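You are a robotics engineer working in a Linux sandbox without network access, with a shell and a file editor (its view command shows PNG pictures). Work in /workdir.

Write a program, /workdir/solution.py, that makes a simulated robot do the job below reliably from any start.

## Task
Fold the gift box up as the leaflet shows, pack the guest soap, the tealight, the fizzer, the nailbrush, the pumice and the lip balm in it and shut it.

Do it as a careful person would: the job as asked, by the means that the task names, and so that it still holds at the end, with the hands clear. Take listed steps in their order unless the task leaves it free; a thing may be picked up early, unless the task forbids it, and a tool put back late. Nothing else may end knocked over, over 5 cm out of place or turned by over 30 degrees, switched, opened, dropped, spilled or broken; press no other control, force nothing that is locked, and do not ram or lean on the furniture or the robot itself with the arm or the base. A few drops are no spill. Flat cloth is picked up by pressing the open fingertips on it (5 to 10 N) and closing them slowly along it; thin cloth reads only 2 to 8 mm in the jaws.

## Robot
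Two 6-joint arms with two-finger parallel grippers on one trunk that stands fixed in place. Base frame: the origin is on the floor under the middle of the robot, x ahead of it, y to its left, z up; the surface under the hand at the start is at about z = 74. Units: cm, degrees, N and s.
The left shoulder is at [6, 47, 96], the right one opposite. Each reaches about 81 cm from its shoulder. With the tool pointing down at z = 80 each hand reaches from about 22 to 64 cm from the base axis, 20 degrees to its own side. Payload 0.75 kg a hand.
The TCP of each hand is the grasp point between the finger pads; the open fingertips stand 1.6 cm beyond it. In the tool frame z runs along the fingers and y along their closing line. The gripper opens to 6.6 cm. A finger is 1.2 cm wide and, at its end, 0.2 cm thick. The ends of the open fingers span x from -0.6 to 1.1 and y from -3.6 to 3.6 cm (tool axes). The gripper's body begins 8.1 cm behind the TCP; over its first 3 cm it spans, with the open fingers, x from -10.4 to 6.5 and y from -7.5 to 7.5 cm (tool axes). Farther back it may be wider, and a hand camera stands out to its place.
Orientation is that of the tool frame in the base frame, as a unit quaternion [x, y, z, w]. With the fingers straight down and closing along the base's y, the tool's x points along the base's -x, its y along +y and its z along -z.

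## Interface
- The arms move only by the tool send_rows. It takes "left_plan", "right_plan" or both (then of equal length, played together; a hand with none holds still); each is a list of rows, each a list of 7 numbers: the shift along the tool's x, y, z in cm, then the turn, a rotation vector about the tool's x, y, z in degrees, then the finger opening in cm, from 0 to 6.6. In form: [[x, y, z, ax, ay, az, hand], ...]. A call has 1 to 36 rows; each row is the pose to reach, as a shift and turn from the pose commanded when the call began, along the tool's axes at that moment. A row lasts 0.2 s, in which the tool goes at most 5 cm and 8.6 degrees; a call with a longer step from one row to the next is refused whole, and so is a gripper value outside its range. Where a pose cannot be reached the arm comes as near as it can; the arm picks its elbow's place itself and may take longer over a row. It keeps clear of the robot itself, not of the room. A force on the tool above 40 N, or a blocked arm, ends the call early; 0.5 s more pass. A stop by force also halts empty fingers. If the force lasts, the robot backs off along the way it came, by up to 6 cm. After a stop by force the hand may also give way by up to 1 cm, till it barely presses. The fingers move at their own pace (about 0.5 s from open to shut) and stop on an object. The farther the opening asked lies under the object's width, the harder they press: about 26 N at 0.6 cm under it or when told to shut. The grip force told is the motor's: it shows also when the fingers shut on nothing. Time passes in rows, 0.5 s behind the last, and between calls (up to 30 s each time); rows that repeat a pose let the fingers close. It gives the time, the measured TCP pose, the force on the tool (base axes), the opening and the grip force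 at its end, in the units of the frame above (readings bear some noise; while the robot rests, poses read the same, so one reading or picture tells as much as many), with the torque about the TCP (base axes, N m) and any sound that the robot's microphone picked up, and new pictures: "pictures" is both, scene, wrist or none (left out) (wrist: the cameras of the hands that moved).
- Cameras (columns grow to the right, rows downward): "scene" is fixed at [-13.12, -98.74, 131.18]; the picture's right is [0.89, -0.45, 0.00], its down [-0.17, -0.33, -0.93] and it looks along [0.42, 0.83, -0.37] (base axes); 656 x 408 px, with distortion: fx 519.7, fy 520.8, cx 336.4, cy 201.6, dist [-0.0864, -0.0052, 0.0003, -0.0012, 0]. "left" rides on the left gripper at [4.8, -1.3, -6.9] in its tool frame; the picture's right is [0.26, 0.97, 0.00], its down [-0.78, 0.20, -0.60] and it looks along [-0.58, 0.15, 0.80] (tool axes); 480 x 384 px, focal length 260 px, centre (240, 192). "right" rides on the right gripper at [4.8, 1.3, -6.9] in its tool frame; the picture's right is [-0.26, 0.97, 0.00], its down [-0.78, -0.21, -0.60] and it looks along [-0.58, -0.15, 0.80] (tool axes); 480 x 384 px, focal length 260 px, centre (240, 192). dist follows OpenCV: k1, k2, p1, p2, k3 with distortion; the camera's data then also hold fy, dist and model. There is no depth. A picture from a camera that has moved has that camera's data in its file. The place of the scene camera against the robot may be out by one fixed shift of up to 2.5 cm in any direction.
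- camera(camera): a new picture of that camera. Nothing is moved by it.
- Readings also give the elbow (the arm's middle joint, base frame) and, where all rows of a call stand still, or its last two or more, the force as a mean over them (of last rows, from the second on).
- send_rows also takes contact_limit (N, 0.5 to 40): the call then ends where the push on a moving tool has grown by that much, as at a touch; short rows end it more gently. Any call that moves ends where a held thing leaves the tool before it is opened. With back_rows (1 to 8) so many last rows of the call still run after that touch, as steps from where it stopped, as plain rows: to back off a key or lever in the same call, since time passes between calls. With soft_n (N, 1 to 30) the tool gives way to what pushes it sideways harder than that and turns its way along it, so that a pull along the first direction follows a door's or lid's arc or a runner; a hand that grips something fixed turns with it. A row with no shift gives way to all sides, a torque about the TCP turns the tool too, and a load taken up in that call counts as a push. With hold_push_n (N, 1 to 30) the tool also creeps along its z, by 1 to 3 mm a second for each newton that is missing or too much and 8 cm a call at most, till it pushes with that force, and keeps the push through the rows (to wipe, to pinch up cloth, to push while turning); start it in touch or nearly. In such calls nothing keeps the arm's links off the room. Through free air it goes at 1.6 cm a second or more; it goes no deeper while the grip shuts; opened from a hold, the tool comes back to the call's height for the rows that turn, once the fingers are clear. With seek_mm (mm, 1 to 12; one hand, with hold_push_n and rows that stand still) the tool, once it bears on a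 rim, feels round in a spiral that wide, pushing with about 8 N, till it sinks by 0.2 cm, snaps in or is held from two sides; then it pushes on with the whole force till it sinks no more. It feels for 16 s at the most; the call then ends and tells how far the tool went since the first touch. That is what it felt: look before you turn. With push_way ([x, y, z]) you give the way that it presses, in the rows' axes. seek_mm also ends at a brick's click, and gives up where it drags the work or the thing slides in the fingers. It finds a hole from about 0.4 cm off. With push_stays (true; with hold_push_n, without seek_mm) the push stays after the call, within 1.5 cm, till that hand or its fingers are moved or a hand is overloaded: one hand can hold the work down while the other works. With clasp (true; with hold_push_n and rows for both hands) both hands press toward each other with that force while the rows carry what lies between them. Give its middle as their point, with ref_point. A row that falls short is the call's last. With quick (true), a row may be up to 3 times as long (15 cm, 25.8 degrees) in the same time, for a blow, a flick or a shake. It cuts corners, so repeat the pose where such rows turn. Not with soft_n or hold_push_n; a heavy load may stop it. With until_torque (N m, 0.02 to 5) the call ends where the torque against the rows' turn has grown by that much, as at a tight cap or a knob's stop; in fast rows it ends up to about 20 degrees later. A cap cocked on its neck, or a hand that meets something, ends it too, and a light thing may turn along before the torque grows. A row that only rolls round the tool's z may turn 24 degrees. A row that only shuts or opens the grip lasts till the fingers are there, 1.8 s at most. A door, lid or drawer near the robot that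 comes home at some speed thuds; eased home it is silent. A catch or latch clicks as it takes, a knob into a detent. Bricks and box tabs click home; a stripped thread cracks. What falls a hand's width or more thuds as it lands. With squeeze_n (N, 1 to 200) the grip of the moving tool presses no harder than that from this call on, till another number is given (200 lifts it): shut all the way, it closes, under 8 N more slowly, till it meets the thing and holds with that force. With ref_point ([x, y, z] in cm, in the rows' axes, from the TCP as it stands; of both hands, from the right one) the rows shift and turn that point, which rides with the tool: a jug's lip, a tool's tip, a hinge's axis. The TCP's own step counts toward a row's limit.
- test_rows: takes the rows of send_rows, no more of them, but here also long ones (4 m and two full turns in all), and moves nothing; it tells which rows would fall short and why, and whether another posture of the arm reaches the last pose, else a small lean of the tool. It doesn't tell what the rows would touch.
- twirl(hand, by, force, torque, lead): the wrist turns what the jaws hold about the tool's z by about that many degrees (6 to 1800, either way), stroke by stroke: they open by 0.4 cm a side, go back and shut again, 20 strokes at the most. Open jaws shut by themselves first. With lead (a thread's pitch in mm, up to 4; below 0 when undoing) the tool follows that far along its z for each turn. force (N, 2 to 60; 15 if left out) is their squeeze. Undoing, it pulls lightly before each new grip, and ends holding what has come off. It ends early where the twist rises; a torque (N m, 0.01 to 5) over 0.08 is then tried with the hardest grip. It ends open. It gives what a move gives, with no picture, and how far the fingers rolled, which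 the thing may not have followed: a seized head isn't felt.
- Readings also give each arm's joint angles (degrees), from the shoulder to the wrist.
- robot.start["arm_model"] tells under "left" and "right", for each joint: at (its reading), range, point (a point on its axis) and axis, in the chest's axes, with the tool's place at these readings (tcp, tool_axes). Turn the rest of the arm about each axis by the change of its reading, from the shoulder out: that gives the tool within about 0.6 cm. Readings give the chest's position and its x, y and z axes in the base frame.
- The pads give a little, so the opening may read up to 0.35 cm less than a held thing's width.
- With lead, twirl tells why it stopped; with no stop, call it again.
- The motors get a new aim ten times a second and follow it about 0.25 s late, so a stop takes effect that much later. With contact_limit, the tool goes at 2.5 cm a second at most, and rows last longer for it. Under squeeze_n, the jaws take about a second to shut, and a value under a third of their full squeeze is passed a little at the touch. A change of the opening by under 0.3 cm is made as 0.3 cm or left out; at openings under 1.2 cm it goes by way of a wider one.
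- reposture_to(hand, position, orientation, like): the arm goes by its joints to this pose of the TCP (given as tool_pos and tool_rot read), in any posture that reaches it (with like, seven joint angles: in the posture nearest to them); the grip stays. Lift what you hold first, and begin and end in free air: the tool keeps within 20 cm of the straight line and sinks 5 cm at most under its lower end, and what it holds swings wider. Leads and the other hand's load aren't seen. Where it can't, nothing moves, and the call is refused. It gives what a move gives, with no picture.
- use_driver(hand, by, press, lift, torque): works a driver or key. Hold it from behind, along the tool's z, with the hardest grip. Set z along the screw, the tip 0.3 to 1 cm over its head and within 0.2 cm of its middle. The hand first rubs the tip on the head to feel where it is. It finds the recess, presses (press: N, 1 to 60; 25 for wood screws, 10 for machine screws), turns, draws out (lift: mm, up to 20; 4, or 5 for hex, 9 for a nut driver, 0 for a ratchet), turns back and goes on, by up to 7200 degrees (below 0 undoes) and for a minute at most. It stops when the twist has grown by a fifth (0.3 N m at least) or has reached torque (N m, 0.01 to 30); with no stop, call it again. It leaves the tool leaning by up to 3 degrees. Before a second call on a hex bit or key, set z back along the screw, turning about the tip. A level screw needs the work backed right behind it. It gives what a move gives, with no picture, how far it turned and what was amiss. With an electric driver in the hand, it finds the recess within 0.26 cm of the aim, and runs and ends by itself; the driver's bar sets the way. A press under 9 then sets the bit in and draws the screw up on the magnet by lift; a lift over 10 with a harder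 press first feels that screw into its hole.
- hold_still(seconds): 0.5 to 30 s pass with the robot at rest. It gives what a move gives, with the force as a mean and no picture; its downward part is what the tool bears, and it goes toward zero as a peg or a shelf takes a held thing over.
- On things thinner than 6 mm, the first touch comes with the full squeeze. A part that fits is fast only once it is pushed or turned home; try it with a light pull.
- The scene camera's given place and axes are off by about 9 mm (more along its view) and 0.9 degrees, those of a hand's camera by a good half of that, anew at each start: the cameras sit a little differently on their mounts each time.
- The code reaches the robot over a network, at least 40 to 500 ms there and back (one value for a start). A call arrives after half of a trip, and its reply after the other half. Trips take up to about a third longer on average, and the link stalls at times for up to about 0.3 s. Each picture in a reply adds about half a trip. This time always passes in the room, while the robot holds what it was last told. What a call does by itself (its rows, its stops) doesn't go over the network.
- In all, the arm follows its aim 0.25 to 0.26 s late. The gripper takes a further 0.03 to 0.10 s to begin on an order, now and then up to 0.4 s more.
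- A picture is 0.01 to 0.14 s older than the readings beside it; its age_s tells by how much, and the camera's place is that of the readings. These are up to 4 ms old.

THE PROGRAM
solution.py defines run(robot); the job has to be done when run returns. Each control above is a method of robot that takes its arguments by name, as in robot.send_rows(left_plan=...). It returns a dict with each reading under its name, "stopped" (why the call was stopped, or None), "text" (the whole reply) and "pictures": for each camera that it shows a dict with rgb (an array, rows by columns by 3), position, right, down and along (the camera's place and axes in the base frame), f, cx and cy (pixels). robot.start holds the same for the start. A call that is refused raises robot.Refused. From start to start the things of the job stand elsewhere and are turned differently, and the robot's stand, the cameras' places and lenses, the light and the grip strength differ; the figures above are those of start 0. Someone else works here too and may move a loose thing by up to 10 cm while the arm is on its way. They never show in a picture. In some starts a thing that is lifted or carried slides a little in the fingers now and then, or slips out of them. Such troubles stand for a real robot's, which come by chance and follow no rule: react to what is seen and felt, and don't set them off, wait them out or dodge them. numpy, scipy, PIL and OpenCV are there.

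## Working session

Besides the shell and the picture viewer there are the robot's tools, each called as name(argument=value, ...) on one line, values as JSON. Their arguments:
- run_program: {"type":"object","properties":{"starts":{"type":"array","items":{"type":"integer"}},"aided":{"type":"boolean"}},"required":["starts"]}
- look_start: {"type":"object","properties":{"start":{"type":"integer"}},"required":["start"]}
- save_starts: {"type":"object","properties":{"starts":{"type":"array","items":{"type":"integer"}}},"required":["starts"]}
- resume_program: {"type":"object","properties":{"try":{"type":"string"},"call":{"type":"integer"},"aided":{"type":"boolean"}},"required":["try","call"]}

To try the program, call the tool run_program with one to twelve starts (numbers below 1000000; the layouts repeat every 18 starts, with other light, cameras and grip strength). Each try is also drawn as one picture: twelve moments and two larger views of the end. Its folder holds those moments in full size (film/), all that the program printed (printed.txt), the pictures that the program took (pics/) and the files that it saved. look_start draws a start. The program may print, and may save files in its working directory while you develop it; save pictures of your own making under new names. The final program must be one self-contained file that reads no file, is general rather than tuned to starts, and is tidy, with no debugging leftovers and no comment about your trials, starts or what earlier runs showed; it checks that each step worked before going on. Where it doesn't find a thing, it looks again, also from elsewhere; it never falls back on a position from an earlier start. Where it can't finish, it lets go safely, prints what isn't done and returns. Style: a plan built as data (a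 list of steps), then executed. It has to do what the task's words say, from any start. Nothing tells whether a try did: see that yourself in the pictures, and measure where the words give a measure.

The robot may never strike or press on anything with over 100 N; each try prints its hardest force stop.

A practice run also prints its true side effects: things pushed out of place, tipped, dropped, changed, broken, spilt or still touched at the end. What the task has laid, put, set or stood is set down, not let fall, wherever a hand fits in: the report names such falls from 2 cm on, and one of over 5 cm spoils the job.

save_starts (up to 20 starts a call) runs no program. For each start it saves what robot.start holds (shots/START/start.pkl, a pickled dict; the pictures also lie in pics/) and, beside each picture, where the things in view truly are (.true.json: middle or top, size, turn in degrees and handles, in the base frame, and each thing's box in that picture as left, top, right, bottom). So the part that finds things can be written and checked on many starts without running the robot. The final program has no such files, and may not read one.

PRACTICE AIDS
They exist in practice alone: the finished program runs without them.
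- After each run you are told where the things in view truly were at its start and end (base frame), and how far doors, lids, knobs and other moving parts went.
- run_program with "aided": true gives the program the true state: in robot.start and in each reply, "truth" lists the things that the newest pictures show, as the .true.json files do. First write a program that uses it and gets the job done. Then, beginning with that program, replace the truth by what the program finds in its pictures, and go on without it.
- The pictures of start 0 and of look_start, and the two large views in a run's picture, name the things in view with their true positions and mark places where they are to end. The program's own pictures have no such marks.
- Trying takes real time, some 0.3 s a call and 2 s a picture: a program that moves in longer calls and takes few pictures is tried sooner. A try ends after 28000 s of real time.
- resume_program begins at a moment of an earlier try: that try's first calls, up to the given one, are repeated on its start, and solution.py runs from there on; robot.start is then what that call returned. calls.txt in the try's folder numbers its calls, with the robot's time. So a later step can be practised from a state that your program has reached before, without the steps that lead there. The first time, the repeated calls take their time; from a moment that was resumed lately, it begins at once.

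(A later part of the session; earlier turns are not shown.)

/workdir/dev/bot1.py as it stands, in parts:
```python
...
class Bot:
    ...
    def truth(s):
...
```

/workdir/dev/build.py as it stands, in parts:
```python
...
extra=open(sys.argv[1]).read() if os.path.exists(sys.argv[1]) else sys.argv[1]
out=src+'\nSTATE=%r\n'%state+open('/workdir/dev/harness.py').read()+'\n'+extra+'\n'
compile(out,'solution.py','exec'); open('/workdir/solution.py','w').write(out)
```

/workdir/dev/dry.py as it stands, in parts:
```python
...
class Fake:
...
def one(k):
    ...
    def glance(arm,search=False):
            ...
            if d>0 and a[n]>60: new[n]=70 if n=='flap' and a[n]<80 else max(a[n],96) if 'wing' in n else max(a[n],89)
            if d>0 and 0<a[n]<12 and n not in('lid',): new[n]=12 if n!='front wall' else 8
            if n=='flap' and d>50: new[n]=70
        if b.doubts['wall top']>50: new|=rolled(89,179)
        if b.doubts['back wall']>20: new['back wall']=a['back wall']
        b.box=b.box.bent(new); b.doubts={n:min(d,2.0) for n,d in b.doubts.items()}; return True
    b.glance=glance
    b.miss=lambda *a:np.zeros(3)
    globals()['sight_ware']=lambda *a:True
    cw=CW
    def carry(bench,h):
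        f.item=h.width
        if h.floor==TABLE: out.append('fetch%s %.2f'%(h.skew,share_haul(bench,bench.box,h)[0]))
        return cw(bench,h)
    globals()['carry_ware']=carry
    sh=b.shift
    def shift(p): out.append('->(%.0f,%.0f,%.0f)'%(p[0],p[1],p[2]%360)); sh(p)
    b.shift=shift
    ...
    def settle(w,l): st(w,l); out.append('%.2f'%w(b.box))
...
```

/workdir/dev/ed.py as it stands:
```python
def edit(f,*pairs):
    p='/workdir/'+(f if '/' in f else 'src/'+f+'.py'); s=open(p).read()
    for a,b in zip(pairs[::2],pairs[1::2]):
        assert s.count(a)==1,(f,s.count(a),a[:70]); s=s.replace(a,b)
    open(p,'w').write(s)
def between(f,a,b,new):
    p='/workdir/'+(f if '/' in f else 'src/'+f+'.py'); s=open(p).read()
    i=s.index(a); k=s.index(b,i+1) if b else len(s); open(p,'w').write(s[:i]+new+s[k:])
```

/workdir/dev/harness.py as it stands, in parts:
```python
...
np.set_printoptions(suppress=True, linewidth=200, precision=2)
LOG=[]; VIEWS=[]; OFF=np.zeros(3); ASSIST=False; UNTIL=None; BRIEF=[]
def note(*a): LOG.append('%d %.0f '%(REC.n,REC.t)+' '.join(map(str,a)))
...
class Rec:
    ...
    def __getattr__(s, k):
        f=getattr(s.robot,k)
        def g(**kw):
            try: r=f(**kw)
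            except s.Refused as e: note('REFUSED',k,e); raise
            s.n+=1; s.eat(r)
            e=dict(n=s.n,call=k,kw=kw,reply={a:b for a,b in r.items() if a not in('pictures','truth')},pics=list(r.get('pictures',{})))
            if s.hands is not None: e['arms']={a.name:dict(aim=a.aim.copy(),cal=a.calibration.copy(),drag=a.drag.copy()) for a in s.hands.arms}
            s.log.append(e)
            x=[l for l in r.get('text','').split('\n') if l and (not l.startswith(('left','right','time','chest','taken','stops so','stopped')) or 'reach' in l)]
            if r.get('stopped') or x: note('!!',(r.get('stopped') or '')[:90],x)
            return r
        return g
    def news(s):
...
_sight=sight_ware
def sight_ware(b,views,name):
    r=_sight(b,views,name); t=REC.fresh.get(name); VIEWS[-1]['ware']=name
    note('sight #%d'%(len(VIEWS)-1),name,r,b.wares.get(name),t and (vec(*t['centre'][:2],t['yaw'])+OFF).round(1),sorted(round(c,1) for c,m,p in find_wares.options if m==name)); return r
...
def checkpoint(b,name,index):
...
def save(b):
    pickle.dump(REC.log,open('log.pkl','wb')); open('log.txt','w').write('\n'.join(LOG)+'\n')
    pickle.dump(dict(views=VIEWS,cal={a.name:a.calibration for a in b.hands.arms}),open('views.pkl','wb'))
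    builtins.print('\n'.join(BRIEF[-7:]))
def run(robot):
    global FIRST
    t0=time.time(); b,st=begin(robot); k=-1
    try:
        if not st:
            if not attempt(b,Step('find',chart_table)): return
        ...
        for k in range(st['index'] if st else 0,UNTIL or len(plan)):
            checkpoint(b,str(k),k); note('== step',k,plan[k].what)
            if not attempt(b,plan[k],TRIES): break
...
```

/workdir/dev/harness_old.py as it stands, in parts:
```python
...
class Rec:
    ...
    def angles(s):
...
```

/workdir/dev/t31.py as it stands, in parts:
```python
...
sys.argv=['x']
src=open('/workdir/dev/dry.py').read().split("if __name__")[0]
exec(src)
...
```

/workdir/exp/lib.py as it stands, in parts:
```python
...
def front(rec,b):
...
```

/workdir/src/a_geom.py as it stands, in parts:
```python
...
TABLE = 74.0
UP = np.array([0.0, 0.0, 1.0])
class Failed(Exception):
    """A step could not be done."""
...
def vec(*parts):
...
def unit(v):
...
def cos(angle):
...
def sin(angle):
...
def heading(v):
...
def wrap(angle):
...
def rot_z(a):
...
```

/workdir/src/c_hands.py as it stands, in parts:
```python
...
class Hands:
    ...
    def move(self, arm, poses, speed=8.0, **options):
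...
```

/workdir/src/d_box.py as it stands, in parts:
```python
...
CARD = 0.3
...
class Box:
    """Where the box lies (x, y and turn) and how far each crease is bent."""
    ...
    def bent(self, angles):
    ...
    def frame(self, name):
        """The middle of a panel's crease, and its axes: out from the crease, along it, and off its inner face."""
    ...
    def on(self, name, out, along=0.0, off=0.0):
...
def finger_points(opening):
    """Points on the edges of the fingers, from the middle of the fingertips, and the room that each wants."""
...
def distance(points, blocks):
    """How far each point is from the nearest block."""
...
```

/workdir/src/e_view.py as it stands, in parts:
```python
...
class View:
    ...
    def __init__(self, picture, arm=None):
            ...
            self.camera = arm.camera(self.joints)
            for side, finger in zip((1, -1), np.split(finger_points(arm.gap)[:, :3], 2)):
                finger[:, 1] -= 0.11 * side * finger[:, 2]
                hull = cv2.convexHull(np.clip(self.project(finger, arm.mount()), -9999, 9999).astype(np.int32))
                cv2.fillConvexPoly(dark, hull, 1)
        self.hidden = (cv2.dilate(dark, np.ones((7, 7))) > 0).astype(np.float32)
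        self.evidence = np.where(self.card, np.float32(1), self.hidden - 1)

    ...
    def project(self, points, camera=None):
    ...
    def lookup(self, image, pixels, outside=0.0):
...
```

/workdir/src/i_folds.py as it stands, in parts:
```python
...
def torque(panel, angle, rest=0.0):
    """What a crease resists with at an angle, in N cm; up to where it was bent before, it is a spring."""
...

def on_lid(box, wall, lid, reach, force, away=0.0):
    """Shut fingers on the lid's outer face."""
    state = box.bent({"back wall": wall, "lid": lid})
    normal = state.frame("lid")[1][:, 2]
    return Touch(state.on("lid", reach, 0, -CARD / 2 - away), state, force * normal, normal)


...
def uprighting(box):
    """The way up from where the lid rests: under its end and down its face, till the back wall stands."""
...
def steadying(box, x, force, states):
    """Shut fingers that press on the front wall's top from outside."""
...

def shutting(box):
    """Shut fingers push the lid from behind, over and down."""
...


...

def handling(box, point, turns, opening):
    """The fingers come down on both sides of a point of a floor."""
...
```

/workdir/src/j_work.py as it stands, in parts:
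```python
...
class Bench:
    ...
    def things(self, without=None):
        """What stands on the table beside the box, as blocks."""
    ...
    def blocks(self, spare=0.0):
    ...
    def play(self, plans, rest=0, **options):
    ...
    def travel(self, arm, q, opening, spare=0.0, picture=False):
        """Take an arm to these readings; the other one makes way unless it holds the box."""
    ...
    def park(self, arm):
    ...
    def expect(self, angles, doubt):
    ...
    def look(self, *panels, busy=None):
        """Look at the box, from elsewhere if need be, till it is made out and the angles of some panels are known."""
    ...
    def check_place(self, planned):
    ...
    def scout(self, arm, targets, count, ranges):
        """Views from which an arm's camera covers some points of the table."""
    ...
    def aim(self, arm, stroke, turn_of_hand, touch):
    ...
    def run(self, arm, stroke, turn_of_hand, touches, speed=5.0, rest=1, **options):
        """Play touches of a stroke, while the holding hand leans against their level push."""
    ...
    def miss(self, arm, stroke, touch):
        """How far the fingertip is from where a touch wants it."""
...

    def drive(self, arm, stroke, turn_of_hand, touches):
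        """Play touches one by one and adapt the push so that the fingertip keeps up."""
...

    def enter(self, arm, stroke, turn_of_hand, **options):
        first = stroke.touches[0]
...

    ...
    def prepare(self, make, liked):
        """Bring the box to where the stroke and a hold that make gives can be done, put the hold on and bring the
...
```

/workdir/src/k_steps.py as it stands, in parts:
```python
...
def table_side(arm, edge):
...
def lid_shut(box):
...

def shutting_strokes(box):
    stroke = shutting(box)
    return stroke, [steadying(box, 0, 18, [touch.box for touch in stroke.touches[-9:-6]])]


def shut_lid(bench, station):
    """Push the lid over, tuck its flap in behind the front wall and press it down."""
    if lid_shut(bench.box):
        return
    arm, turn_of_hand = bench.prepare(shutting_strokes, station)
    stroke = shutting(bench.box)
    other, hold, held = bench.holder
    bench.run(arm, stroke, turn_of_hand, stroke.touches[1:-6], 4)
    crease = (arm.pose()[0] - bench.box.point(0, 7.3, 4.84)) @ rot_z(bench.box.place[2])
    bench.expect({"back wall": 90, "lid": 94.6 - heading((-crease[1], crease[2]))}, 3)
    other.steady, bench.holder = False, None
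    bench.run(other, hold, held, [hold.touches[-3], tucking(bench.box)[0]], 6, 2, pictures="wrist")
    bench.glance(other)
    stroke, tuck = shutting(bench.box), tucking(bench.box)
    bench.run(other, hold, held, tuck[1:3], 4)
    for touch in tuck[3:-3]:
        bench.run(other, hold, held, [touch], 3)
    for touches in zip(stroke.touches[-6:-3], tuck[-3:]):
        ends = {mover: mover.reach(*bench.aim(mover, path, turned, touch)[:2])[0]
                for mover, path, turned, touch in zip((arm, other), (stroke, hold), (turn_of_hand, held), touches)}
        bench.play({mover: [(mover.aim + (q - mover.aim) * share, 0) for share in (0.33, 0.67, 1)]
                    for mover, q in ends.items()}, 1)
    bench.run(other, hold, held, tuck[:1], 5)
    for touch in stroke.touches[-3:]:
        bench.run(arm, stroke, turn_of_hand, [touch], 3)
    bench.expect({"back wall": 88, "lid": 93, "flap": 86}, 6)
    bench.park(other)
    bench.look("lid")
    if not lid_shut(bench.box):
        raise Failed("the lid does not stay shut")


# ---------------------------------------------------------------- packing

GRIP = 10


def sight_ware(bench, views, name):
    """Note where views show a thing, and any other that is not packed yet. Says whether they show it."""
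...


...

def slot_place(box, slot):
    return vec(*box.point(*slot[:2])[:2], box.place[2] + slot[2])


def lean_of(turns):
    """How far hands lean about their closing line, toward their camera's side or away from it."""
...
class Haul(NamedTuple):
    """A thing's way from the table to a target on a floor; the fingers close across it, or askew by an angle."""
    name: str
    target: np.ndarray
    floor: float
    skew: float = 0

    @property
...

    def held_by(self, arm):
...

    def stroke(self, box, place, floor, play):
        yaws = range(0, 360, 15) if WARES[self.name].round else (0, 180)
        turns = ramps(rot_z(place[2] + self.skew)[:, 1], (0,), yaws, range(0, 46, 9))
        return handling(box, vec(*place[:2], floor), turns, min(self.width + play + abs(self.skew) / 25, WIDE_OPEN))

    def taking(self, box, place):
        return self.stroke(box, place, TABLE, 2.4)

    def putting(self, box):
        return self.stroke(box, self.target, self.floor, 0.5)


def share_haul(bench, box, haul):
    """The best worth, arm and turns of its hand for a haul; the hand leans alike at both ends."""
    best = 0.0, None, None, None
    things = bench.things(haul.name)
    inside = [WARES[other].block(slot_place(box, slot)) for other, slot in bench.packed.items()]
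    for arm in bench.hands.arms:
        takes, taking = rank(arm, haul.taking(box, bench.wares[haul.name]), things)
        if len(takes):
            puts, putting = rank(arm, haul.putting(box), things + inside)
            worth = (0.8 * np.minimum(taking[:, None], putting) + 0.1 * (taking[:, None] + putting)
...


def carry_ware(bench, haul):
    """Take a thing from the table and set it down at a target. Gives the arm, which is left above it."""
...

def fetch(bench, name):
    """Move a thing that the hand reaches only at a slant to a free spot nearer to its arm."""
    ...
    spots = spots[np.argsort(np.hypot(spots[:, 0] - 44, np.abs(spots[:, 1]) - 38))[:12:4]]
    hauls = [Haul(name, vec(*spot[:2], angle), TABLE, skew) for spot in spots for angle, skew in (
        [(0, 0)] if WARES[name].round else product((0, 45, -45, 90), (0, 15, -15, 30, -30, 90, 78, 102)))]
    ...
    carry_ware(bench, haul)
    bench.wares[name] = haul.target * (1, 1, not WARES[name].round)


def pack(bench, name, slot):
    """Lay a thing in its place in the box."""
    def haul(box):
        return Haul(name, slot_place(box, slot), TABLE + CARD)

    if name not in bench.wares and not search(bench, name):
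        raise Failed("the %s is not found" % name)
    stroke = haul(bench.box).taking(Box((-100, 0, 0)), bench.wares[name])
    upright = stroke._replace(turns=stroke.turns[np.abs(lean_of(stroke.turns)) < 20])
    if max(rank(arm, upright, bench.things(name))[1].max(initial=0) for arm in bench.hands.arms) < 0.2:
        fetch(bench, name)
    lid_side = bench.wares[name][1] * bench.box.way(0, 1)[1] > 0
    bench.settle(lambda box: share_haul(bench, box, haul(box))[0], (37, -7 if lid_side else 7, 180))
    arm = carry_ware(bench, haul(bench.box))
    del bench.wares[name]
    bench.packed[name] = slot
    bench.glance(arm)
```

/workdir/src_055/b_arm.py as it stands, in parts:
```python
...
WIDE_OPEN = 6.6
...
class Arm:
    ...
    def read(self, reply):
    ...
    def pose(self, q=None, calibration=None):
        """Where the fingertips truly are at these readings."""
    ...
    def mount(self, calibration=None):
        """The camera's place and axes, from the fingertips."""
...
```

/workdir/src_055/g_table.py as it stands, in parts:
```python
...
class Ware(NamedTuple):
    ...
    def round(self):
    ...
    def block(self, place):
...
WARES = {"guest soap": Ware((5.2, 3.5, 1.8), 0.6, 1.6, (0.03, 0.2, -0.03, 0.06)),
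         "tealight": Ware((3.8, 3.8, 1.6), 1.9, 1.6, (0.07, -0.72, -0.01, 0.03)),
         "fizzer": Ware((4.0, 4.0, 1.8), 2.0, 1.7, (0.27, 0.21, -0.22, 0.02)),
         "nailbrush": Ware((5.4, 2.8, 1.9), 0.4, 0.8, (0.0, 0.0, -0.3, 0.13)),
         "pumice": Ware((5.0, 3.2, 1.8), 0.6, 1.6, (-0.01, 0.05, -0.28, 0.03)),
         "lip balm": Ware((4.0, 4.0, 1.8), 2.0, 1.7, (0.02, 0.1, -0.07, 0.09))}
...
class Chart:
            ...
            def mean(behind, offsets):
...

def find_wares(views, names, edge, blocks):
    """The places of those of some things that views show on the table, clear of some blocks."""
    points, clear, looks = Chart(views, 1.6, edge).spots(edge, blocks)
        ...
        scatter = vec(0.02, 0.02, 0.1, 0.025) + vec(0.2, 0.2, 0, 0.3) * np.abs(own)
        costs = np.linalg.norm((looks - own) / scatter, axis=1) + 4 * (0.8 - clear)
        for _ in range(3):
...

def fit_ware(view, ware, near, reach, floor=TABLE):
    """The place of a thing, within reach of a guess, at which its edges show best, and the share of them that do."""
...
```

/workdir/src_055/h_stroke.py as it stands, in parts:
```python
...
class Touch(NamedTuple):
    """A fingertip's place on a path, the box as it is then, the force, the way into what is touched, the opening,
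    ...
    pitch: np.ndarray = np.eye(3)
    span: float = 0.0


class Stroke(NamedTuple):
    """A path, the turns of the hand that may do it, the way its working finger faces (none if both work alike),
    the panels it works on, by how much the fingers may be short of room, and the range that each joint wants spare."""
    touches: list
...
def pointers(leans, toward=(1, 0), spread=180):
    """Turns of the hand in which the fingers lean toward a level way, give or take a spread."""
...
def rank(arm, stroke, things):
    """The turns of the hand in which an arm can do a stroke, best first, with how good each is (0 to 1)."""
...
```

```bash
cd /workdir && python - <<'E'
exec(open('dev/ed.py').read())
# ---- view: a held thing hides part of the picture
edit('e_view',
'''            for side, finger in zip((1, -1), np.split(finger_points(arm.gap)[:, :3], 2)):
                finger[:, 1] -= 0.11 * side * finger[:, 2]
                hull = cv2.convexHull(np.clip(self.project(finger, arm.mount()), -9999, 9999).astype(np.int32))
                cv2.fillConvexPoly(dark, hull, 1)
''','''            parts = np.split(finger_points(arm.gap)[:, :3], 2)
            for side, finger in zip((1, -1), parts):
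                finger[:, 1] -= 0.11 * side * finger[:, 2]
            if arm.gap > arm.opening + 2:
                parts.append(vec(*product((-3, 3), (-arm.gap / 2, arm.gap / 2), (-2, 1))))
            for part in parts:
                hull = cv2.convexHull(np.clip(self.project(part, arm.mount()), -9999, 9999).astype(np.int32))
                cv2.fillConvexPoly(dark, hull, 1)
''')
# ---- finder
edit('g_table',
'''def find_wares(views, names, edge, blocks):
    """The places of those of some things that views show on the table, clear of some blocks."""''',
'''def find_wares(views, names, edge, blocks, trust=1.0):
    """The places of those of some things that views show on the table, clear of some blocks.
    With less trust in their looks, they are known more by their shape."""''',
'''        costs = np.linalg.norm((looks - own) / scatter, axis=1) + 4 * (0.8 - clear)''',
'''        costs = trust * np.linalg.norm((looks - own) / scatter, axis=1) + 4 * (0.8 - clear)''',
'''def fit_ware(view,''',
'''def covered(view, points):
    """How surely a view shows something else than card round each point, from -1 to 1."""
    disc = np.array([(r * cos(a), r * sin(a), 0) for r in (0.6, 1.2) for a in range(0, 360, 45)])
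    return -view.lookup(view.evidence, view.project(points[..., None, :] + disc)).mean(-1)


def find_inside(view, name, box, blocks):
    """The place of a thing that a view shows on the floor of the box, clear of some blocks."""
    cells = np.array([box.point(x, y, CARD + 1.6) for x in np.arange(-7.5, 7.6, 0.5) for y in np.arange(-5, 6.1, 0.5)])
    cells = cells[(distance(cells, blocks) > 1.2) & (covered(view, cells) > 0.85)]
    return {name: fit_ware(view, WARES[name], np.median(cells, 0), 1.4, TABLE + CARD)[0]} if len(cells) else {}


def fit_ware(view,''')
# ---- strokes
between('i_folds','def shutting(box):','def handling(box','''def lowering(box):
    """Shut fingers push the lid from behind till the back wall stands and the lid is half way down."""
    wall, lid = box.angles["back wall"], box.angles["lid"]
    if lid < 25:
        return uprighting(box) + [on_lid(box, 90, angle, reach, force)
                                  for angle, reach, force in ((40, 4.5, 7), (50, 5.5, 6), (60, 6, 5))]
    first = on_lid(box, wall, lid, 5.5, 0, 2)
    return [first._replace(point=first.point + box.way(0, 2, 6)), first] + [
        on_lid(box, wall + share * (90 - wall), lid + share * max(60 - lid, 6), 5.5, 3, drag=5 * share)
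        for share in np.linspace(0, 1, 5)]


def tucking(box, fold):
    """Touches on the lid and on its flap: the flap is folded back so far, and both go down till it is inside."""
    begin, rest = box.angles["lid"], min(box.angles["flap"], 75)
    states = [(begin, flap) for flap in np.linspace(rest, fold, 5)[1:]] + [(lid, fold) for lid in (66, 70, 73, 76, 79)]
    pairs = []
    for lid, flap in states:
        push = torque("flap", flap, rest) / 3.5
        pairs.append((on_lid(box, 90, max(lid, begin), 6, np.interp(lid, (60, 79), (7, 12)), drag=0.6 * push),
                      on_flap(box, max(lid, begin), flap, push)))
    return pairs


def pressing_shut(box):
    return [on_lid(box, 90, 85, 6, 12), on_lid(box, 90, 92, 6, 20), on_lid(box, 90, 92, 6, 0, 6)]


def shutting(box):
    touches = lowering(box) + [touch for touch, _ in tucking(box, 115)[-3:]] + pressing_shut(box)
    return Stroke(touches, pointers((46, 52, 58), box.way(0, -1), 30), UP, ("lid", "flap", "back wall"))


''')
edit('i_folds',
'''def on_lid(box, wall, lid, reach, force, away=0.0):
    """Shut fingers on the lid's outer face."""
    state = box.bent({"back wall": wall, "lid": lid})
    normal = state.frame("lid")[1][:, 2]
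    return Touch(state.on("lid", reach, 0, -CARD / 2 - away), state, force * normal, normal)
''','''def on_lid(box, wall, lid, reach, force, away=0.0, drag=0.0):
    """Shut fingers that press on the lid's outer face and drag it toward the front."""
    state = box.bent({"back wall": wall, "lid": lid})
    normal = state.frame("lid")[1][:, 2]
    return Touch(state.on("lid", reach, 0, -CARD / 2 - away), state, force * normal + box.way(0, -drag), normal)


def on_flap(box, lid, flap, force, away=0.0):
    """Shut fingers on the flap's outer face."""
    state = box.bent({"back wall": 90, "lid": lid, "flap": flap})
    normal = state.frame("flap")[1][:, 2]
    point = state.on("flap", 2.7, 0, -CARD / 2 - away)
    return Touch(np.maximum(point, (-np.inf, -np.inf, TABLE + 5.6)), state, force * normal, normal)
''')
# ---- bench
between('j_work','    def drive(self','    def enter(self','''    def keep_up(self, arm, stroke, touch, extra):
        """How far the fingertip lags behind a touch, and the force to add to the next one, given that added to this."""
        way = unit(touch.force)
        lag = -self.miss(arm, stroke, touch) @ way
        give = (arm.pose(arm.joints + arm.give(arm.joints) @ way)[0] - arm.pose()[0]) @ way
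        return lag, np.clip(extra + 0.6 * lag / give, -0.7 * np.linalg.norm(touch.force), 14)

    def drive(self, arm, stroke, turn_of_hand, touches):
        """Play touches one by one and adapt the push so that the fingertip keeps up."""
        extra = 0.0
        for k, touch in enumerate(touches + touches[-1:] * 3):
            self.run(arm, stroke, turn_of_hand, [touch.harder(extra)], 6.0, 0)
            lag, extra = self.keep_up(arm, stroke, touch, extra)
            if k >= len(touches) - 1 and lag < 0.25:
                break

    def drive_both(self, workers, pairs):
        """Play pairs of touches with both arms, each with its stroke and turn, and adapt the second one's push."""
        extra = 0.0
        for first, second in pairs:
            ends = {arm: arm.reach(*self.aim(arm, stroke, turn_of_hand, touch)[:2])[0]
                    for (arm, stroke, turn_of_hand), touch in zip(workers, (first, second.harder(extra)))}
            self.play({arm: [(arm.aim + (q - arm.aim) * share, 0) for share in (0.33, 0.67, 1)]
                       for arm, q in ends.items()}, 1)
            extra = self.keep_up(*workers[1][:2], second, extra)[1]

''')
edit('h_stroke','''    span: float = 0.0

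''','''    span: float = 0.0

    def harder(self, extra):
        return self._replace(force=self.force + extra * unit(self.force))

''')
# ---- steps
between('k_steps','def shutting_strokes(box):','# ---------------------------------------------------------------- packing','''def shutting_strokes(box):
    return shutting(box), [steadying(box, 0, 18, [touch.box for touch in lowering(box)[-3:]])]


def lid_under(bench, arm):
    """The lid's angle as the fingertip that presses on it tells."""
    _, y, z = (arm.pose()[0] - bench.box.point(0, 7.3, 4.84)) @ rot_z(bench.box.place[2])
    return 94.6 - heading((-y, z))


def shut_lid(bench, station):
    """Push the lid over, tuck its flap in behind the front wall and press it down."""
    if lid_shut(bench.box):
        return
    if bench.box.angles["lid"] > 25:
        bench.expect({"flap": 60}, 70)
        bench.look("flap")
    arm, turn_of_hand = bench.prepare(shutting_strokes, station)
    stroke, touches = shutting(bench.box), lowering(bench.box)
    other, hold, held = bench.holder
    bench.expect({"back wall": 60, "lid": 50}, 90)
    bench.run(arm, stroke, turn_of_hand, touches[1:], 4)
    other.steady, bench.holder = False, None
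    clear = Touch(bench.box.point(0, -10.5, 8.5), bench.box)
    bench.run(other, hold, held, [hold.touches[-3], clear], 6)
    for fold in (115, 122, 130):
        lid, flap = lid_under(bench, arm), bench.box.angles["flap"]
        bench.expect({"back wall": 90, "lid": lid}, 90)
        bench.run(other, hold, held, [on_flap(bench.box, lid, flap, 0, away) for away in (1.5, 0)], 4)
        bench.drive_both(((arm, stroke, turn_of_hand), (other, hold, held)), tucking(bench.box, fold))
        bench.run(other, hold, held, [clear], 5)
        bench.run(arm, stroke, turn_of_hand, pressing_shut(bench.box)[:1], 3)
        if lid_under(bench, arm) > 79:
            break
        bench.run(arm, stroke, turn_of_hand, touches[-1:], 3)
    else:
        raise Failed("the flap does not go in")
    for touch in pressing_shut(bench.box)[1:]:
        bench.run(arm, stroke, turn_of_hand, [touch], 3)
    bench.expect({"back wall": 88, "lid": 93}, 90)
    bench.expect({"flap": 86}, 2)
    bench.park(other)
    bench.look("lid")
    if not lid_shut(bench.box):
        raise Failed("the lid does not stay shut")


''')
between('k_steps','def sight_ware(bench','def slot_place(box','''def inside(box, place):
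    return bool(np.all(np.abs((place - box.place)[:2] @ rot_z(box.place[2])[:2, :2]) < (9, 7.4)))


def contents(bench, box):
    return [WARES[name].block(slot_place(box, slot)) for name, slot in bench.packed.items()]


def sight_ware(bench, views, name, reach=3):
    """Note where views show a thing, and any other that is not packed yet. Says whether they show it.
    Within a reach of where it last lay its shape is enough, for it may have turned over."""
    names = [other for other in WARES if other not in bench.packed]
    found = find_wares(views, names, bench.edge, bench.box.blocks() + [bench.leaflet])
    if name not in found:
        found |= find_inside(views[-1], name, bench.box, contents(bench, bench.box))
    if name not in found:
        likes = find_wares(views, [name], bench.edge, bench.box.blocks() + bench.things(name), 0.2)
        found |= {name: place for place in likes.values() if np.hypot(*(place - bench.wares.get(name, 0))[:2]) < reach}
    bench.wares |= {other: place for other, place in found.items() if other == name or other not in bench.wares
                    or np.hypot(*(place - bench.wares[other])[:2]) < 12}
    return name in found


def search(bench, name):
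    """Look for a thing round where it last lay, then all over the table. Says whether it was found."""
    areas = [(arm, table_side(arm, bench.edge + 2), 4, (30, 38, 46)) for arm in bench.hands.arms]
    if name in bench.wares:
        last = vec(*bench.wares[name][:2], TABLE)
        areas.sort(key=lambda area: area[0].sign * last[1])
        areas[:0] = [(areas[0][0], middle + vec(*product((-8, 0, 8), (-8, 0, 8), (0,))), 2, (28, 35, 42))
                     for middle in (last, bench.box.point(0, 0))]
    views = []
    for arm, *area in areas:
        bench.park(bench.hands.other(arm))
        for view in bench.scout(arm, *area):
            views.append(view)
            if sight_ware(bench, [view], name):
                return True
    return bool(views) and sight_ware(bench, views, name, np.inf)


''')
edit('k_steps',
'''    """A thing's way from the table to a target on a floor; the fingers close across it, or askew by an angle."""
    name: str
    target: np.ndarray
    floor: float
    skew: float = 0
''','''    """A thing's way to a target in the box or on the table; the fingers close across it, or askew by an angle."""
    name: str
    target: tuple
    boxed: bool
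    skew: float = 0
''',
'''    def stroke(self, box, place, floor, play):''','''    def stroke(self, box, place, play):''',
'''        return handling(box, vec(*place[:2], floor), turns, min(self.width + play + abs(self.skew) / 25, WIDE_OPEN))

    def taking(self, box, place):
        return self.stroke(box, place, TABLE, 2.4)

    def putting(self, box):
        return self.stroke(box, self.target, self.floor, 0.5)
''','''        return handling(box, vec(*place[:2], TABLE + CARD * inside(box, place)), turns,
                        min(self.width + play + abs(self.skew) / 25, WIDE_OPEN))

    def taking(self, box, place):
        return self.stroke(box, place, 1.2 if inside(box, place) else 2.4)

    def putting(self, box):
        return self.stroke(box, slot_place(box, self.target) if self.boxed else vec(*self.target), 0.5)
''',
'''    things = bench.things(haul.name)
    inside = [WARES[other].block(slot_place(box, slot)) for other, slot in bench.packed.items()]
''','''    things = bench.things(haul.name) + contents(bench, box)
''','rank(arm, haul.putting(box), things + inside)','rank(arm, haul.putting(box), things)')
between('k_steps','def carry_ware(bench, haul):','def fetch(bench','''def take_ware(bench, haul):
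    """Grip a thing where it lies. Gives the arm, its stroke and its hand's turns for both ends of the haul."""
    name = haul.name
    for _ in range(4):
        _, arm, take, put = share_haul(bench, bench.box, haul)
        if arm is None:
            raise Failed("no way is found to move the %s" % name)
        planned = bench.wares[name]
        bench.park(bench.hands.other(arm))
        bench.enter(arm, haul.taking(bench.box, planned), take, picture=True)
        if not sight_ware(bench, [bench.hands.view(arm)], name) and not search(bench, name):
            raise Failed("the %s is not found" % name)
        twist = wrap(2 * (bench.wares[name] - planned)[2]) / 2
        if np.hypot(*(bench.wares[name] - planned)[:2]) < 1.5 and abs(twist) < 15:
            break
    else:
        raise Failed("the %s does not lie still" % name)
    stroke, take = haul.taking(bench.box, bench.wares[name]), rot_z(twist) @ take
    _, near, down = stroke.touches
    bench.enter(arm, stroke, take)
    bench.run(arm, stroke, take, [near, down], 7, 2)
    bench.run(arm, stroke, take, [down._replace(opening=0.01)], rest=7, squeeze_n=GRIP)
    if not haul.held_by(arm):
        raise Failed("the %s is not in the fingers" % name)
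    return arm, stroke, take, put


def bring(bench, arm, stroke, turn_of_hand, **options):
    bench.travel(arm, arm.reach(*stroke.pose(stroke.touches[0], turn_of_hand))[0], 0.01, 1.5, **options)


def lay_ware(bench, haul, arm, stroke, turn_of_hand):
    """Set the held thing down from above, and lift the hand off it."""
    above, near, down = stroke.touches
    bench.run(arm, stroke, turn_of_hand, [touch._replace(opening=0.01)
                                          for touch in (above, near, down._replace(force=-1.5 * UP))], 6, 2)
    if not haul.held_by(arm):
        raise Failed("the %s has slipped out" % haul.name)
    bench.run(arm, stroke, turn_of_hand, [down], rest=3)
    bench.run(arm, stroke, turn_of_hand, [near, above], 8, 0, squeeze_n=200)
    bench.run(arm, stroke, turn_of_hand, [above._replace(opening=WIDE_OPEN)], rest=3, pictures="wrist")


def carry_ware(bench, haul):
    """Take a thing to its target, or after a trouble back to where it lay. Gives the arm, which is left above it."""
    arm, stroke, take, put = take_ware(bench, haul)
    planned = bench.box.place
    try:
        bench.run(arm, stroke, take, [stroke.touches[0]._replace(opening=0.01)], 10, 0)
        bring(bench, arm, haul.putting(bench.box), put, picture=haul.boxed)
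        if haul.boxed and not bench.glance(arm):
            bench.look(busy=arm)
            bench.park(bench.hands.other(arm))
        bench.check_place(planned)
        lay_ware(bench, haul, arm, haul.putting(bench.box), put)
    except (Failed, bench.hands.robot.Refused):
        if haul.held_by(arm):
            tip, rot = arm.pose()
            bench.hands.move(arm, [(np.maximum(tip, (-np.inf, -np.inf, TABLE + 8.5)), rot)])
            bring(bench, arm, stroke, take)
            lay_ware(bench, haul, arm, stroke, take)
        else:
            bench.wares[haul.name] = vec(*arm.pose()[0][:2], 0)
        raise
    return arm


''')
edit('k_steps','Haul(name, vec(*spot[:2], angle), TABLE, skew)','Haul(name, (*spot[:2], angle), False, skew)',
'haul.target * (1, 1, not WARES[name].round)','vec(*haul.target)')
between('k_steps','def pack(bench','','''def pack(bench, name, slot):
    """Lay a thing in its place in the box."""
    haul = Haul(name, slot, True)
    if name not in bench.wares and not search(bench, name):
        raise Failed("the %s is not found" % name)
    place = bench.wares[name]
    if not inside(bench.box, place):
        stroke = haul.taking(Box((-100, 0, 0)), place)
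        upright = stroke._replace(turns=stroke.turns[np.abs(lean_of(stroke.turns)) < 20])
        if max(rank(arm, upright, bench.things(name))[1].max(initial=0) for arm in bench.hands.arms) < 0.2:
            fetch(bench, name)
        lid_side = bench.wares[name][1] * bench.box.way(0, 1)[1] > 0
        bench.settle(lambda box: share_haul(bench, box, haul)[0], (37, -7 if lid_side else 7, 180))
    if inside(bench.box, place) and not share_haul(bench, bench.box, haul)[0]:
        slot = wrap(place - bench.box.place) @ rot_z(bench.box.place[2])
    else:
        arm = carry_ware(bench, haul)
        bench.glance(arm)
        if covered(bench.hands.view(arm), bench.box.point(*slot[:2], CARD + 1.6)) < -0.5:
            raise Failed("the %s is not in its place" % name)
    del bench.wares[name]
    bench.packed[name] = slot
''')
s=open('dev/dry.py').read()
s=s.replace("if h.floor==TABLE:","if not h.boxed:").replace("    globals()['sight_ware']=lambda *a:True\n","    globals()['sight_ware']=lambda *a:True; globals()['covered']=lambda *a:1\n")
open('dev/dry.py','w').write(s)
E
ALL=1 python dev/dry.py 0 1 2>&1 | cut -c200-1200
```

```text
.80|f 0.75|n 0.94|p fetch-15 0.75 0.71|lb 0.69|shut 0.88  T866 P82 cpu27
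4|f 0.72|n 0.94|p 0.57|lb 0.78|shut 0.80  T852 P81 cpu16
```

```bash
cd /workdir && python - <<'E'
exec(open('dev/ed.py').read())
edit('dev/harness.py',
'''        def g(**kw):
            try:''','''        def g(**kw):
            spy=k=='send_rows' and STEP in SPY
            if spy: kw['pictures']='both'
            try:''',
'''            return r
        return g''','''            if spy and s.hands is not None: note('spy',s.news(),s.where())
            return r
        return g
    def where(s):
        t=s.truth.get('gift box')
        if not t: return ''
        p=vec(*t['centre'][:2],t['yaw'])+OFF; R=rot_z(p[2])
        return 'box %s '%p.round(1)+' '.join('%s %s F%s'%(a.name[0],((a.pose(np.array(s.log[-1]['reply'][a.name+'_joint angles'])[[0,1,3,4,5,6]])[0]-vec(*p[:2],74))@R).round(1),(np.array(s.log[-1]['reply'][a.name+'_wrist_force'])@R).round()) for a in s.hands.arms)''',
"BRIEF=[]","BRIEF=[]; STEP=-1; SPY=()",
"    global FIRST\n    t0","    global FIRST,STEP\n    t0",
"checkpoint(b,str(k),k); note('== step'","STEP=k; checkpoint(b,str(k),k); note('== step'",
"def sight_ware(b,views,name):\n    r=_sight(b,views,name)","def sight_ware(b,views,name,*a):\n    r=_sight(b,views,name,*a)",
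"BRIEF[-7:]","BRIEF[-5:]")
E
python dev/build.py "SPY=(17,)" && cp -r src src_056
```

```text
(no output)
```

run_program(starts=[18,20,21,23,24,25,26,27,28,30,31,32], aided=true)

```text
start 18: the program ran to its end; ended at 1386 s after 498 calls; force stops 2, the hardest at 40 N; side effects: none; picture: runs/056_start18/film.png
truly, at the start (base frame, cm): gift box middle [42.5, 11.0, 74.1], turned 179.0 degrees; guest soap middle [32.1, 39.8, 74.9], turned -34.0 degrees; gift box inside top [42.5, 10.8, 74.3], turned 179.0 degrees; tealight middle [49.9, 47.4, 74.8], turned -75.0 degrees; fizzer middle [41.1, 34.4, 74.9], turned 77.0 degrees; nailbrush middle [54.8, -31.2, 74.9], turned 130.0 degrees; pumice middle [64.9, -18.9, 74.9], turned -116.0 degrees; lip balm middle [36.8, -27.7, 74.9], turned 26.0 degrees; gift box right lid wing middle [31.8, -8.2, 74.1], turned to 0.0 degrees (shut 90.0, open 0.0); gift box right back ear middle [30.9, 1.5, 74.1], turned to 0.0 degrees (shut 90.0, open 0.0); gift box right front ear middle [31.2, 21.2, 74.1], turned to -0.0 degrees (shut 90.0, open 0.0); gift box inner wall middle [42.7, 26.1, 74.1], turned to 0.0 degrees (shut 90.0, open 0.0); gift box wall top middle [42.7, 23.5, 74.1], turned to -0.0 degrees (shut 90.0, open 0.0); gift box lid middle [42.3, -8.0, 74.1], turned to 0.0 degrees (shut 90.0, open 0.0); gift box front wall middle [42.7, 20.8, 74.1], turned to -0.0 degrees (shut 90.0, open 0.0); gift box back wall middle [42.4, 1.2, 74.1], turned to -0.0 degrees (shut 90.0, open 0.0)
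truly, at the end (base frame, cm): gift box middle [41.1, -6.6, 74.1], turned -163.0 degrees; guest soap middle [46.2, -7.2, 75.2], turned 108.0 degrees; gift box inside top [41.2, -6.8, 74.3], turned -163.0 degrees; tealight middle [34.1, -3.9, 75.1], turned -98.0 degrees; fizzer middle [38.9, -3.4, 75.2], turned 33.0 degrees; nailbrush middle [41.9, -9.4, 75.2], turned -73.0 degrees; pumice middle [35.8, -7.9, 75.2], turned -68.0 degrees; lip balm middle [44.3, -2.1, 75.2], turned -17.0 degrees; gift box lid flap middle [42.6, -11.4, 92.7], turned to -11.1 degrees (shut 90.0, open 0.0); gift box lid middle [43.4, -14.1, 84.4], turned to 58.2 degrees (shut 90.0, open 0.0); gift box right lid wing middle [34.5, -14.9, 84.0], turned to 88.3 degrees (shut 90.0, open 0.0); gift box left lid wing middle [51.0, -9.9, 84.0], turned to 95.0 degrees (shut 90.0, open 0.0); gift box back wall middle [43.7, -15.1, 76.0], turned to 52.6 degrees (shut 90.0, open 0.0); gift box right side middle [32.4, -9.2, 76.5], turned to 90.4 degrees (shut 90.0, open 0.0); gift box wall top middle [39.1, 0.2, 78.9], turned to 89.9 degrees (shut 90.0, open 0.0); gift box left side middle [49.9, -4.0, 76.5], turned to 91.1 degrees (shut 90.0, open 0.0)
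truly, parts that move: gift box right lid wing turns from 90 (shut) to 0 (open) degrees: 0 at the start, 0 to 172 on the way, 88.3 at the end; gift box right back ear turns from 90 (shut) to 0 (open) degrees: 0 at the start, -75.1 to 165.3 on the way, 88.4 at the end; gift box right front ear turns from 90 (shut) to 0 (open) degrees: -0 at the start, -75.1 to 166.1 on the way, 89.6 at the end; gift box inner wall turns from 90 (shut) to 0 (open) degrees: 0 at the start, -0.9 to 109.6 on the way, 89.3 at the end; gift box wall top turns from 90 (shut) to 0 (open) degrees: -0 at the start, -1.3 to 98.3 on the way, 89.9 at the end; gift box lid turns from 90 (shut) to 0 (open) degrees: 0 at the start, -2.4 to 95.9 on the way, 58.2 at the end; gift box front wall turns from 90 (shut) to 0 (open) degrees: -0 at the start, -0 to 90.8 on the way, 89.4 at the end; gift box back wall turns from 90 (shut) to 0 (open) degrees: -0 at the start, -0.2 to 91.4 on the way, 52.6 at the end
419 shut the lid: stopped in row 2 (right hand): the force on the tool passed its limit at 40 N (the readings are 
452 shut the lid: the lid does not stay shut.
462 shut the lid: stopped in row 24 (right hand): the force on the tool passed its limit at 40 N (the readings are
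495 shut the lid: the lid does not stay shut.
reached step 17, call 498, t 1385, real 5326

start 20: the program ran to its end; ended at 1266 s after 516 calls; force stops 0; side effects: none; picture: runs/056_start20/film.png
truly, at the start (base frame, cm): gift box middle [44.0, -4.9, 74.1], turned 172.0 degrees; guest soap middle [44.0, 30.3, 74.9], turned -146.0 degrees; gift box inside top [44.0, -5.1, 74.3], turned 172.0 degrees; tealight middle [43.7, 20.1, 74.8], turned 145.0 degrees; fizzer middle [55.6, 30.8, 74.9], turned -121.0 degrees; nailbrush middle [61.4, -27.0, 74.9], turned 167.0 degrees; pumice middle [54.0, -47.4, 74.9], turned -47.0 degrees; lip balm middle [44.0, -40.2, 74.9], turned 29.0 degrees; gift box right front ear middle [34.0, 6.6, 74.1], turned to -0.0 degrees (shut 90.0, open 0.0); gift box right back ear middle [31.3, -12.9, 74.1], turned to 0.0 degrees (shut 90.0, open 0.0); gift box right lid wing middle [30.9, -22.6, 74.1], turned to 0.0 degrees (shut 90.0, open 0.0); gift box right side middle [32.6, -3.3, 74.1], turned to 0.0 degrees (shut 90.0, open 0.0); gift box back wall middle [42.7, -14.6, 74.1], turned to -0.0 degrees (shut 90.0, open 0.0); gift box lid middle [41.4, -23.8, 74.1], turned to 0.0 degrees (shut 90.0, open 0.0); gift box wall top middle [45.8, 7.4, 74.1], turned to -0.0 degrees (shut 90.0, open 0.0); gift box front wall middle [45.4, 4.8, 74.1], turned to -0.0 degrees (shut 90.0, open 0.0)
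truly, at the end (base frame, cm): gift box back wall middle [36.7, -12.5, 76.5], turned to 88.4 degrees (shut 90.0, open 0.0); gift box lid middle [36.6, -5.7, 78.5], turned to 94.4 degrees (shut 90.0, open 0.0); gift box left side middle [45.8, -5.0, 76.5], turned to 89.6 degrees (shut 90.0, open 0.0); gift box wall top middle [36.6, 2.1, 78.8], turned to 91.5 degrees (shut 90.0, open 0.0); gift box right lid wing middle [27.9, -5.5, 76.7], turned to 89.7 degrees (shut 90.0, open 0.0); gift box front wall middle [36.6, 2.4, 76.5], turned to 89.4 degrees (shut 90.0, open 0.0); gift box right side middle [27.5, -5.1, 76.5], turned to 89.7 degrees (shut 90.0, open 0.0); gift box inner wall middle [36.6, 1.7, 76.5], turned to 87.7 degrees (shut 90.0, open 0.0)
truly, parts that move: gift box right front ear turns from 90 (shut) to 0 (open) degrees: -0 at the start, -75.9 to 170.3 on the way, 89.6 at the end; gift box right back ear turns from 90 (shut) to 0 (open) degrees: 0 at the start, -75.8 to 167.7 on the way, 89.1 at the end; gift box right lid wing turns from 90 (shut) to 0 (open) degrees: 0 at the start, 0 to 172 on the way, 89.7 at the end; gift box right side turns from 90 (shut) to 0 (open) degrees: 0 at the start, 0 to 160.3 on the way, 89.7 at the end; gift box back wall turns from 90 (shut) to 0 (open) degrees: -0 at the start, -0.2 to 91 on the way, 88.4 at the end; gift box lid turns from 90 (shut) to 0 (open) degrees: 0 at the start, -3.8 to 94.4 on the way, 94.4 at the end; gift box wall top turns from 90 (shut) to 0 (open) degrees: -0 at the start, -0.6 to 97.3 on the way, 91.5 at the end; gift box front wall turns from 90 (shut) to 0 (open) degrees: -0 at the start, -0 to 91.4 on the way, 89.4 at the end
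37 fold up the near side: the right side springs back too far.
77 fold up the near side: the right side springs back too far.
103 fold up the near side: the right side springs back too far.
reached step 18, call 516, t 1266, real 4762

start 21: the program ran to its end; ended at 458 s after 181 calls; force stops 1, the hardest at 40 N; side effects: none; picture: runs/056_start21/film.png
truly, at the start (base frame, cm): gift box middle [42.8, 4.8, 74.1], turned 164.0 degrees; guest soap middle [36.6, 38.4, 74.9], turned -63.0 degrees; gift box inside top [42.7, 4.7, 74.3], turned 164.0 degrees; tealight middle [35.7, 29.9, 74.8], turned 30.0 degrees; fizzer middle [47.4, 38.9, 74.9], turned -8.0 degrees; nailbrush middle [60.4, -45.5, 74.9], turned 103.0 degrees; pumice middle [45.9, -40.6, 74.9], turned 53.0 degrees; lip balm middle [37.7, -33.1, 74.9], turned -5.0 degrees; gift box lid middle [37.4, -13.4, 74.1], turned to 0.0 degrees (shut 90.0, open 0.0); gift box right lid wing middle [27.3, -10.7, 74.1], turned to 0.0 degrees (shut 90.0, open 0.0); gift box back wall middle [40.0, -4.6, 74.1], turned to -0.0 degrees (shut 90.0, open 0.0); gift box lid flap middle [34.9, -21.9, 74.1], turned to 0.0 degrees (shut 90.0, open 0.0); gift box right back ear middle [29.0, -1.3, 74.1], turned to 0.0 degrees (shut 90.0, open 0.0); gift box left lid wing middle [47.4, -16.7, 74.1], turned to 0.0 degrees (shut 90.0, open 0.0); gift box right side middle [31.7, 8.1, 74.1], turned to 0.0 degrees (shut 90.0, open 0.0); gift box left back ear middle [51.1, -7.7, 74.1], turned to 0.0 degrees (shut 90.0, open 0.0)
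truly, at the end (base frame, cm): gift box middle [39.3, 30.1, 75.7], turned -142.0 degrees; gift box inside top [39.4, 30.0, 75.8], turned -142.0 degrees; tealight middle [35.3, 29.6, 74.8], turned 31.0 degrees; nailbrush middle [60.4, -45.5, 74.9], turned 103.0 degrees; pumice middle [45.9, -40.6, 74.9], turned 53.0 degrees; lip balm middle [37.7, -33.1, 74.9], turned -5.0 degrees; gift box inner wall middle [34.0, 37.1, 81.0], turned to 73.7 degrees (shut 90.0, open 0.0); gift box wall top middle [32.7, 38.7, 79.8], turned to 40.8 degrees (shut 90.0, open 0.0); gift box left front ear middle [40.0, 39.7, 78.6], turned to 84.6 degrees (shut 90.0, open 0.0); gift box right front ear middle [30.2, 31.9, 78.6], turned to 88.2 degrees (shut 90.0, open 0.0); gift box left side middle [46.8, 35.7, 77.8], turned to 85.7 degrees (shut 90.0, open 0.0); gift box right side middle [32.3, 24.5, 78.2], turned to 91.8 degrees (shut 90.0, open 0.0); gift box front wall middle [33.7, 37.4, 77.8], turned to 39.2 degrees (shut 90.0, open 0.0); gift box right back ear middle [36.4, 16.2, 77.7], turned to -41.2 degrees (shut 90.0, open 0.0); gift box left back ear middle [53.6, 29.3, 76.9], turned to -31.8 degrees (shut 90.0, open 0.0); gift box back wall middle [45.3, 22.4, 75.0], turned to 0.6 degrees (shut 90.0, open 0.0)
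truly, parts that move: gift box lid turns from 90 (shut) to 0 (open) degrees: 0 at the start, 0 to 1.6 on the way, 1.6 at the end; gift box right lid wing turns from 90 (shut) to 0 (open) degrees: 0 at the start, 0 to 0.8 on the way, 0.8 at the end; gift box back wall turns from 90 (shut) to 0 (open) degrees: -0 at the start, -1.2 to 10.4 on the way, 0.6 at the end; gift box lid flap turns from 90 (shut) to 0 (open) degrees: 0 at the start, 0 to 1.4 on the way, 1.4 at the end; gift box right back ear turns from 90 (shut) to 0 (open) degrees: 0 at the start, -78.9 to 0.1 on the way, -41.2 at the end; gift box left lid wing turns from 90 (shut) to 0 (open) degrees: 0 at the start, 0 to 0.3 on the way, 0.3 at the end; gift box right side turns from 90 (shut) to 0 (open) degrees: 0 at the start, 0 to 161.1 on the way, 91.8 at the end; gift box left back ear turns from 90 (shut) to 0 (open) degrees: 0 at the start, -50.3 to 0.3 on the way, -31.8 at the end
157 roll the front wall over and lock it: stopped in row 5 (left hand): the force on the tool passed its limit at 
167 roll the front wall over and lock it: the box is not made out.
173 roll the front wall over and lock it: the box is not made out.
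179 roll the front wall over and lock it: the box is not made out.
reached step 4, call 181, t 458, real 1521

start 23: the program ran to its end; ended at 1567 s after 546 calls; force stops 7, the hardest at 41 N; side effects: none; picture: runs/056_start23/film.png
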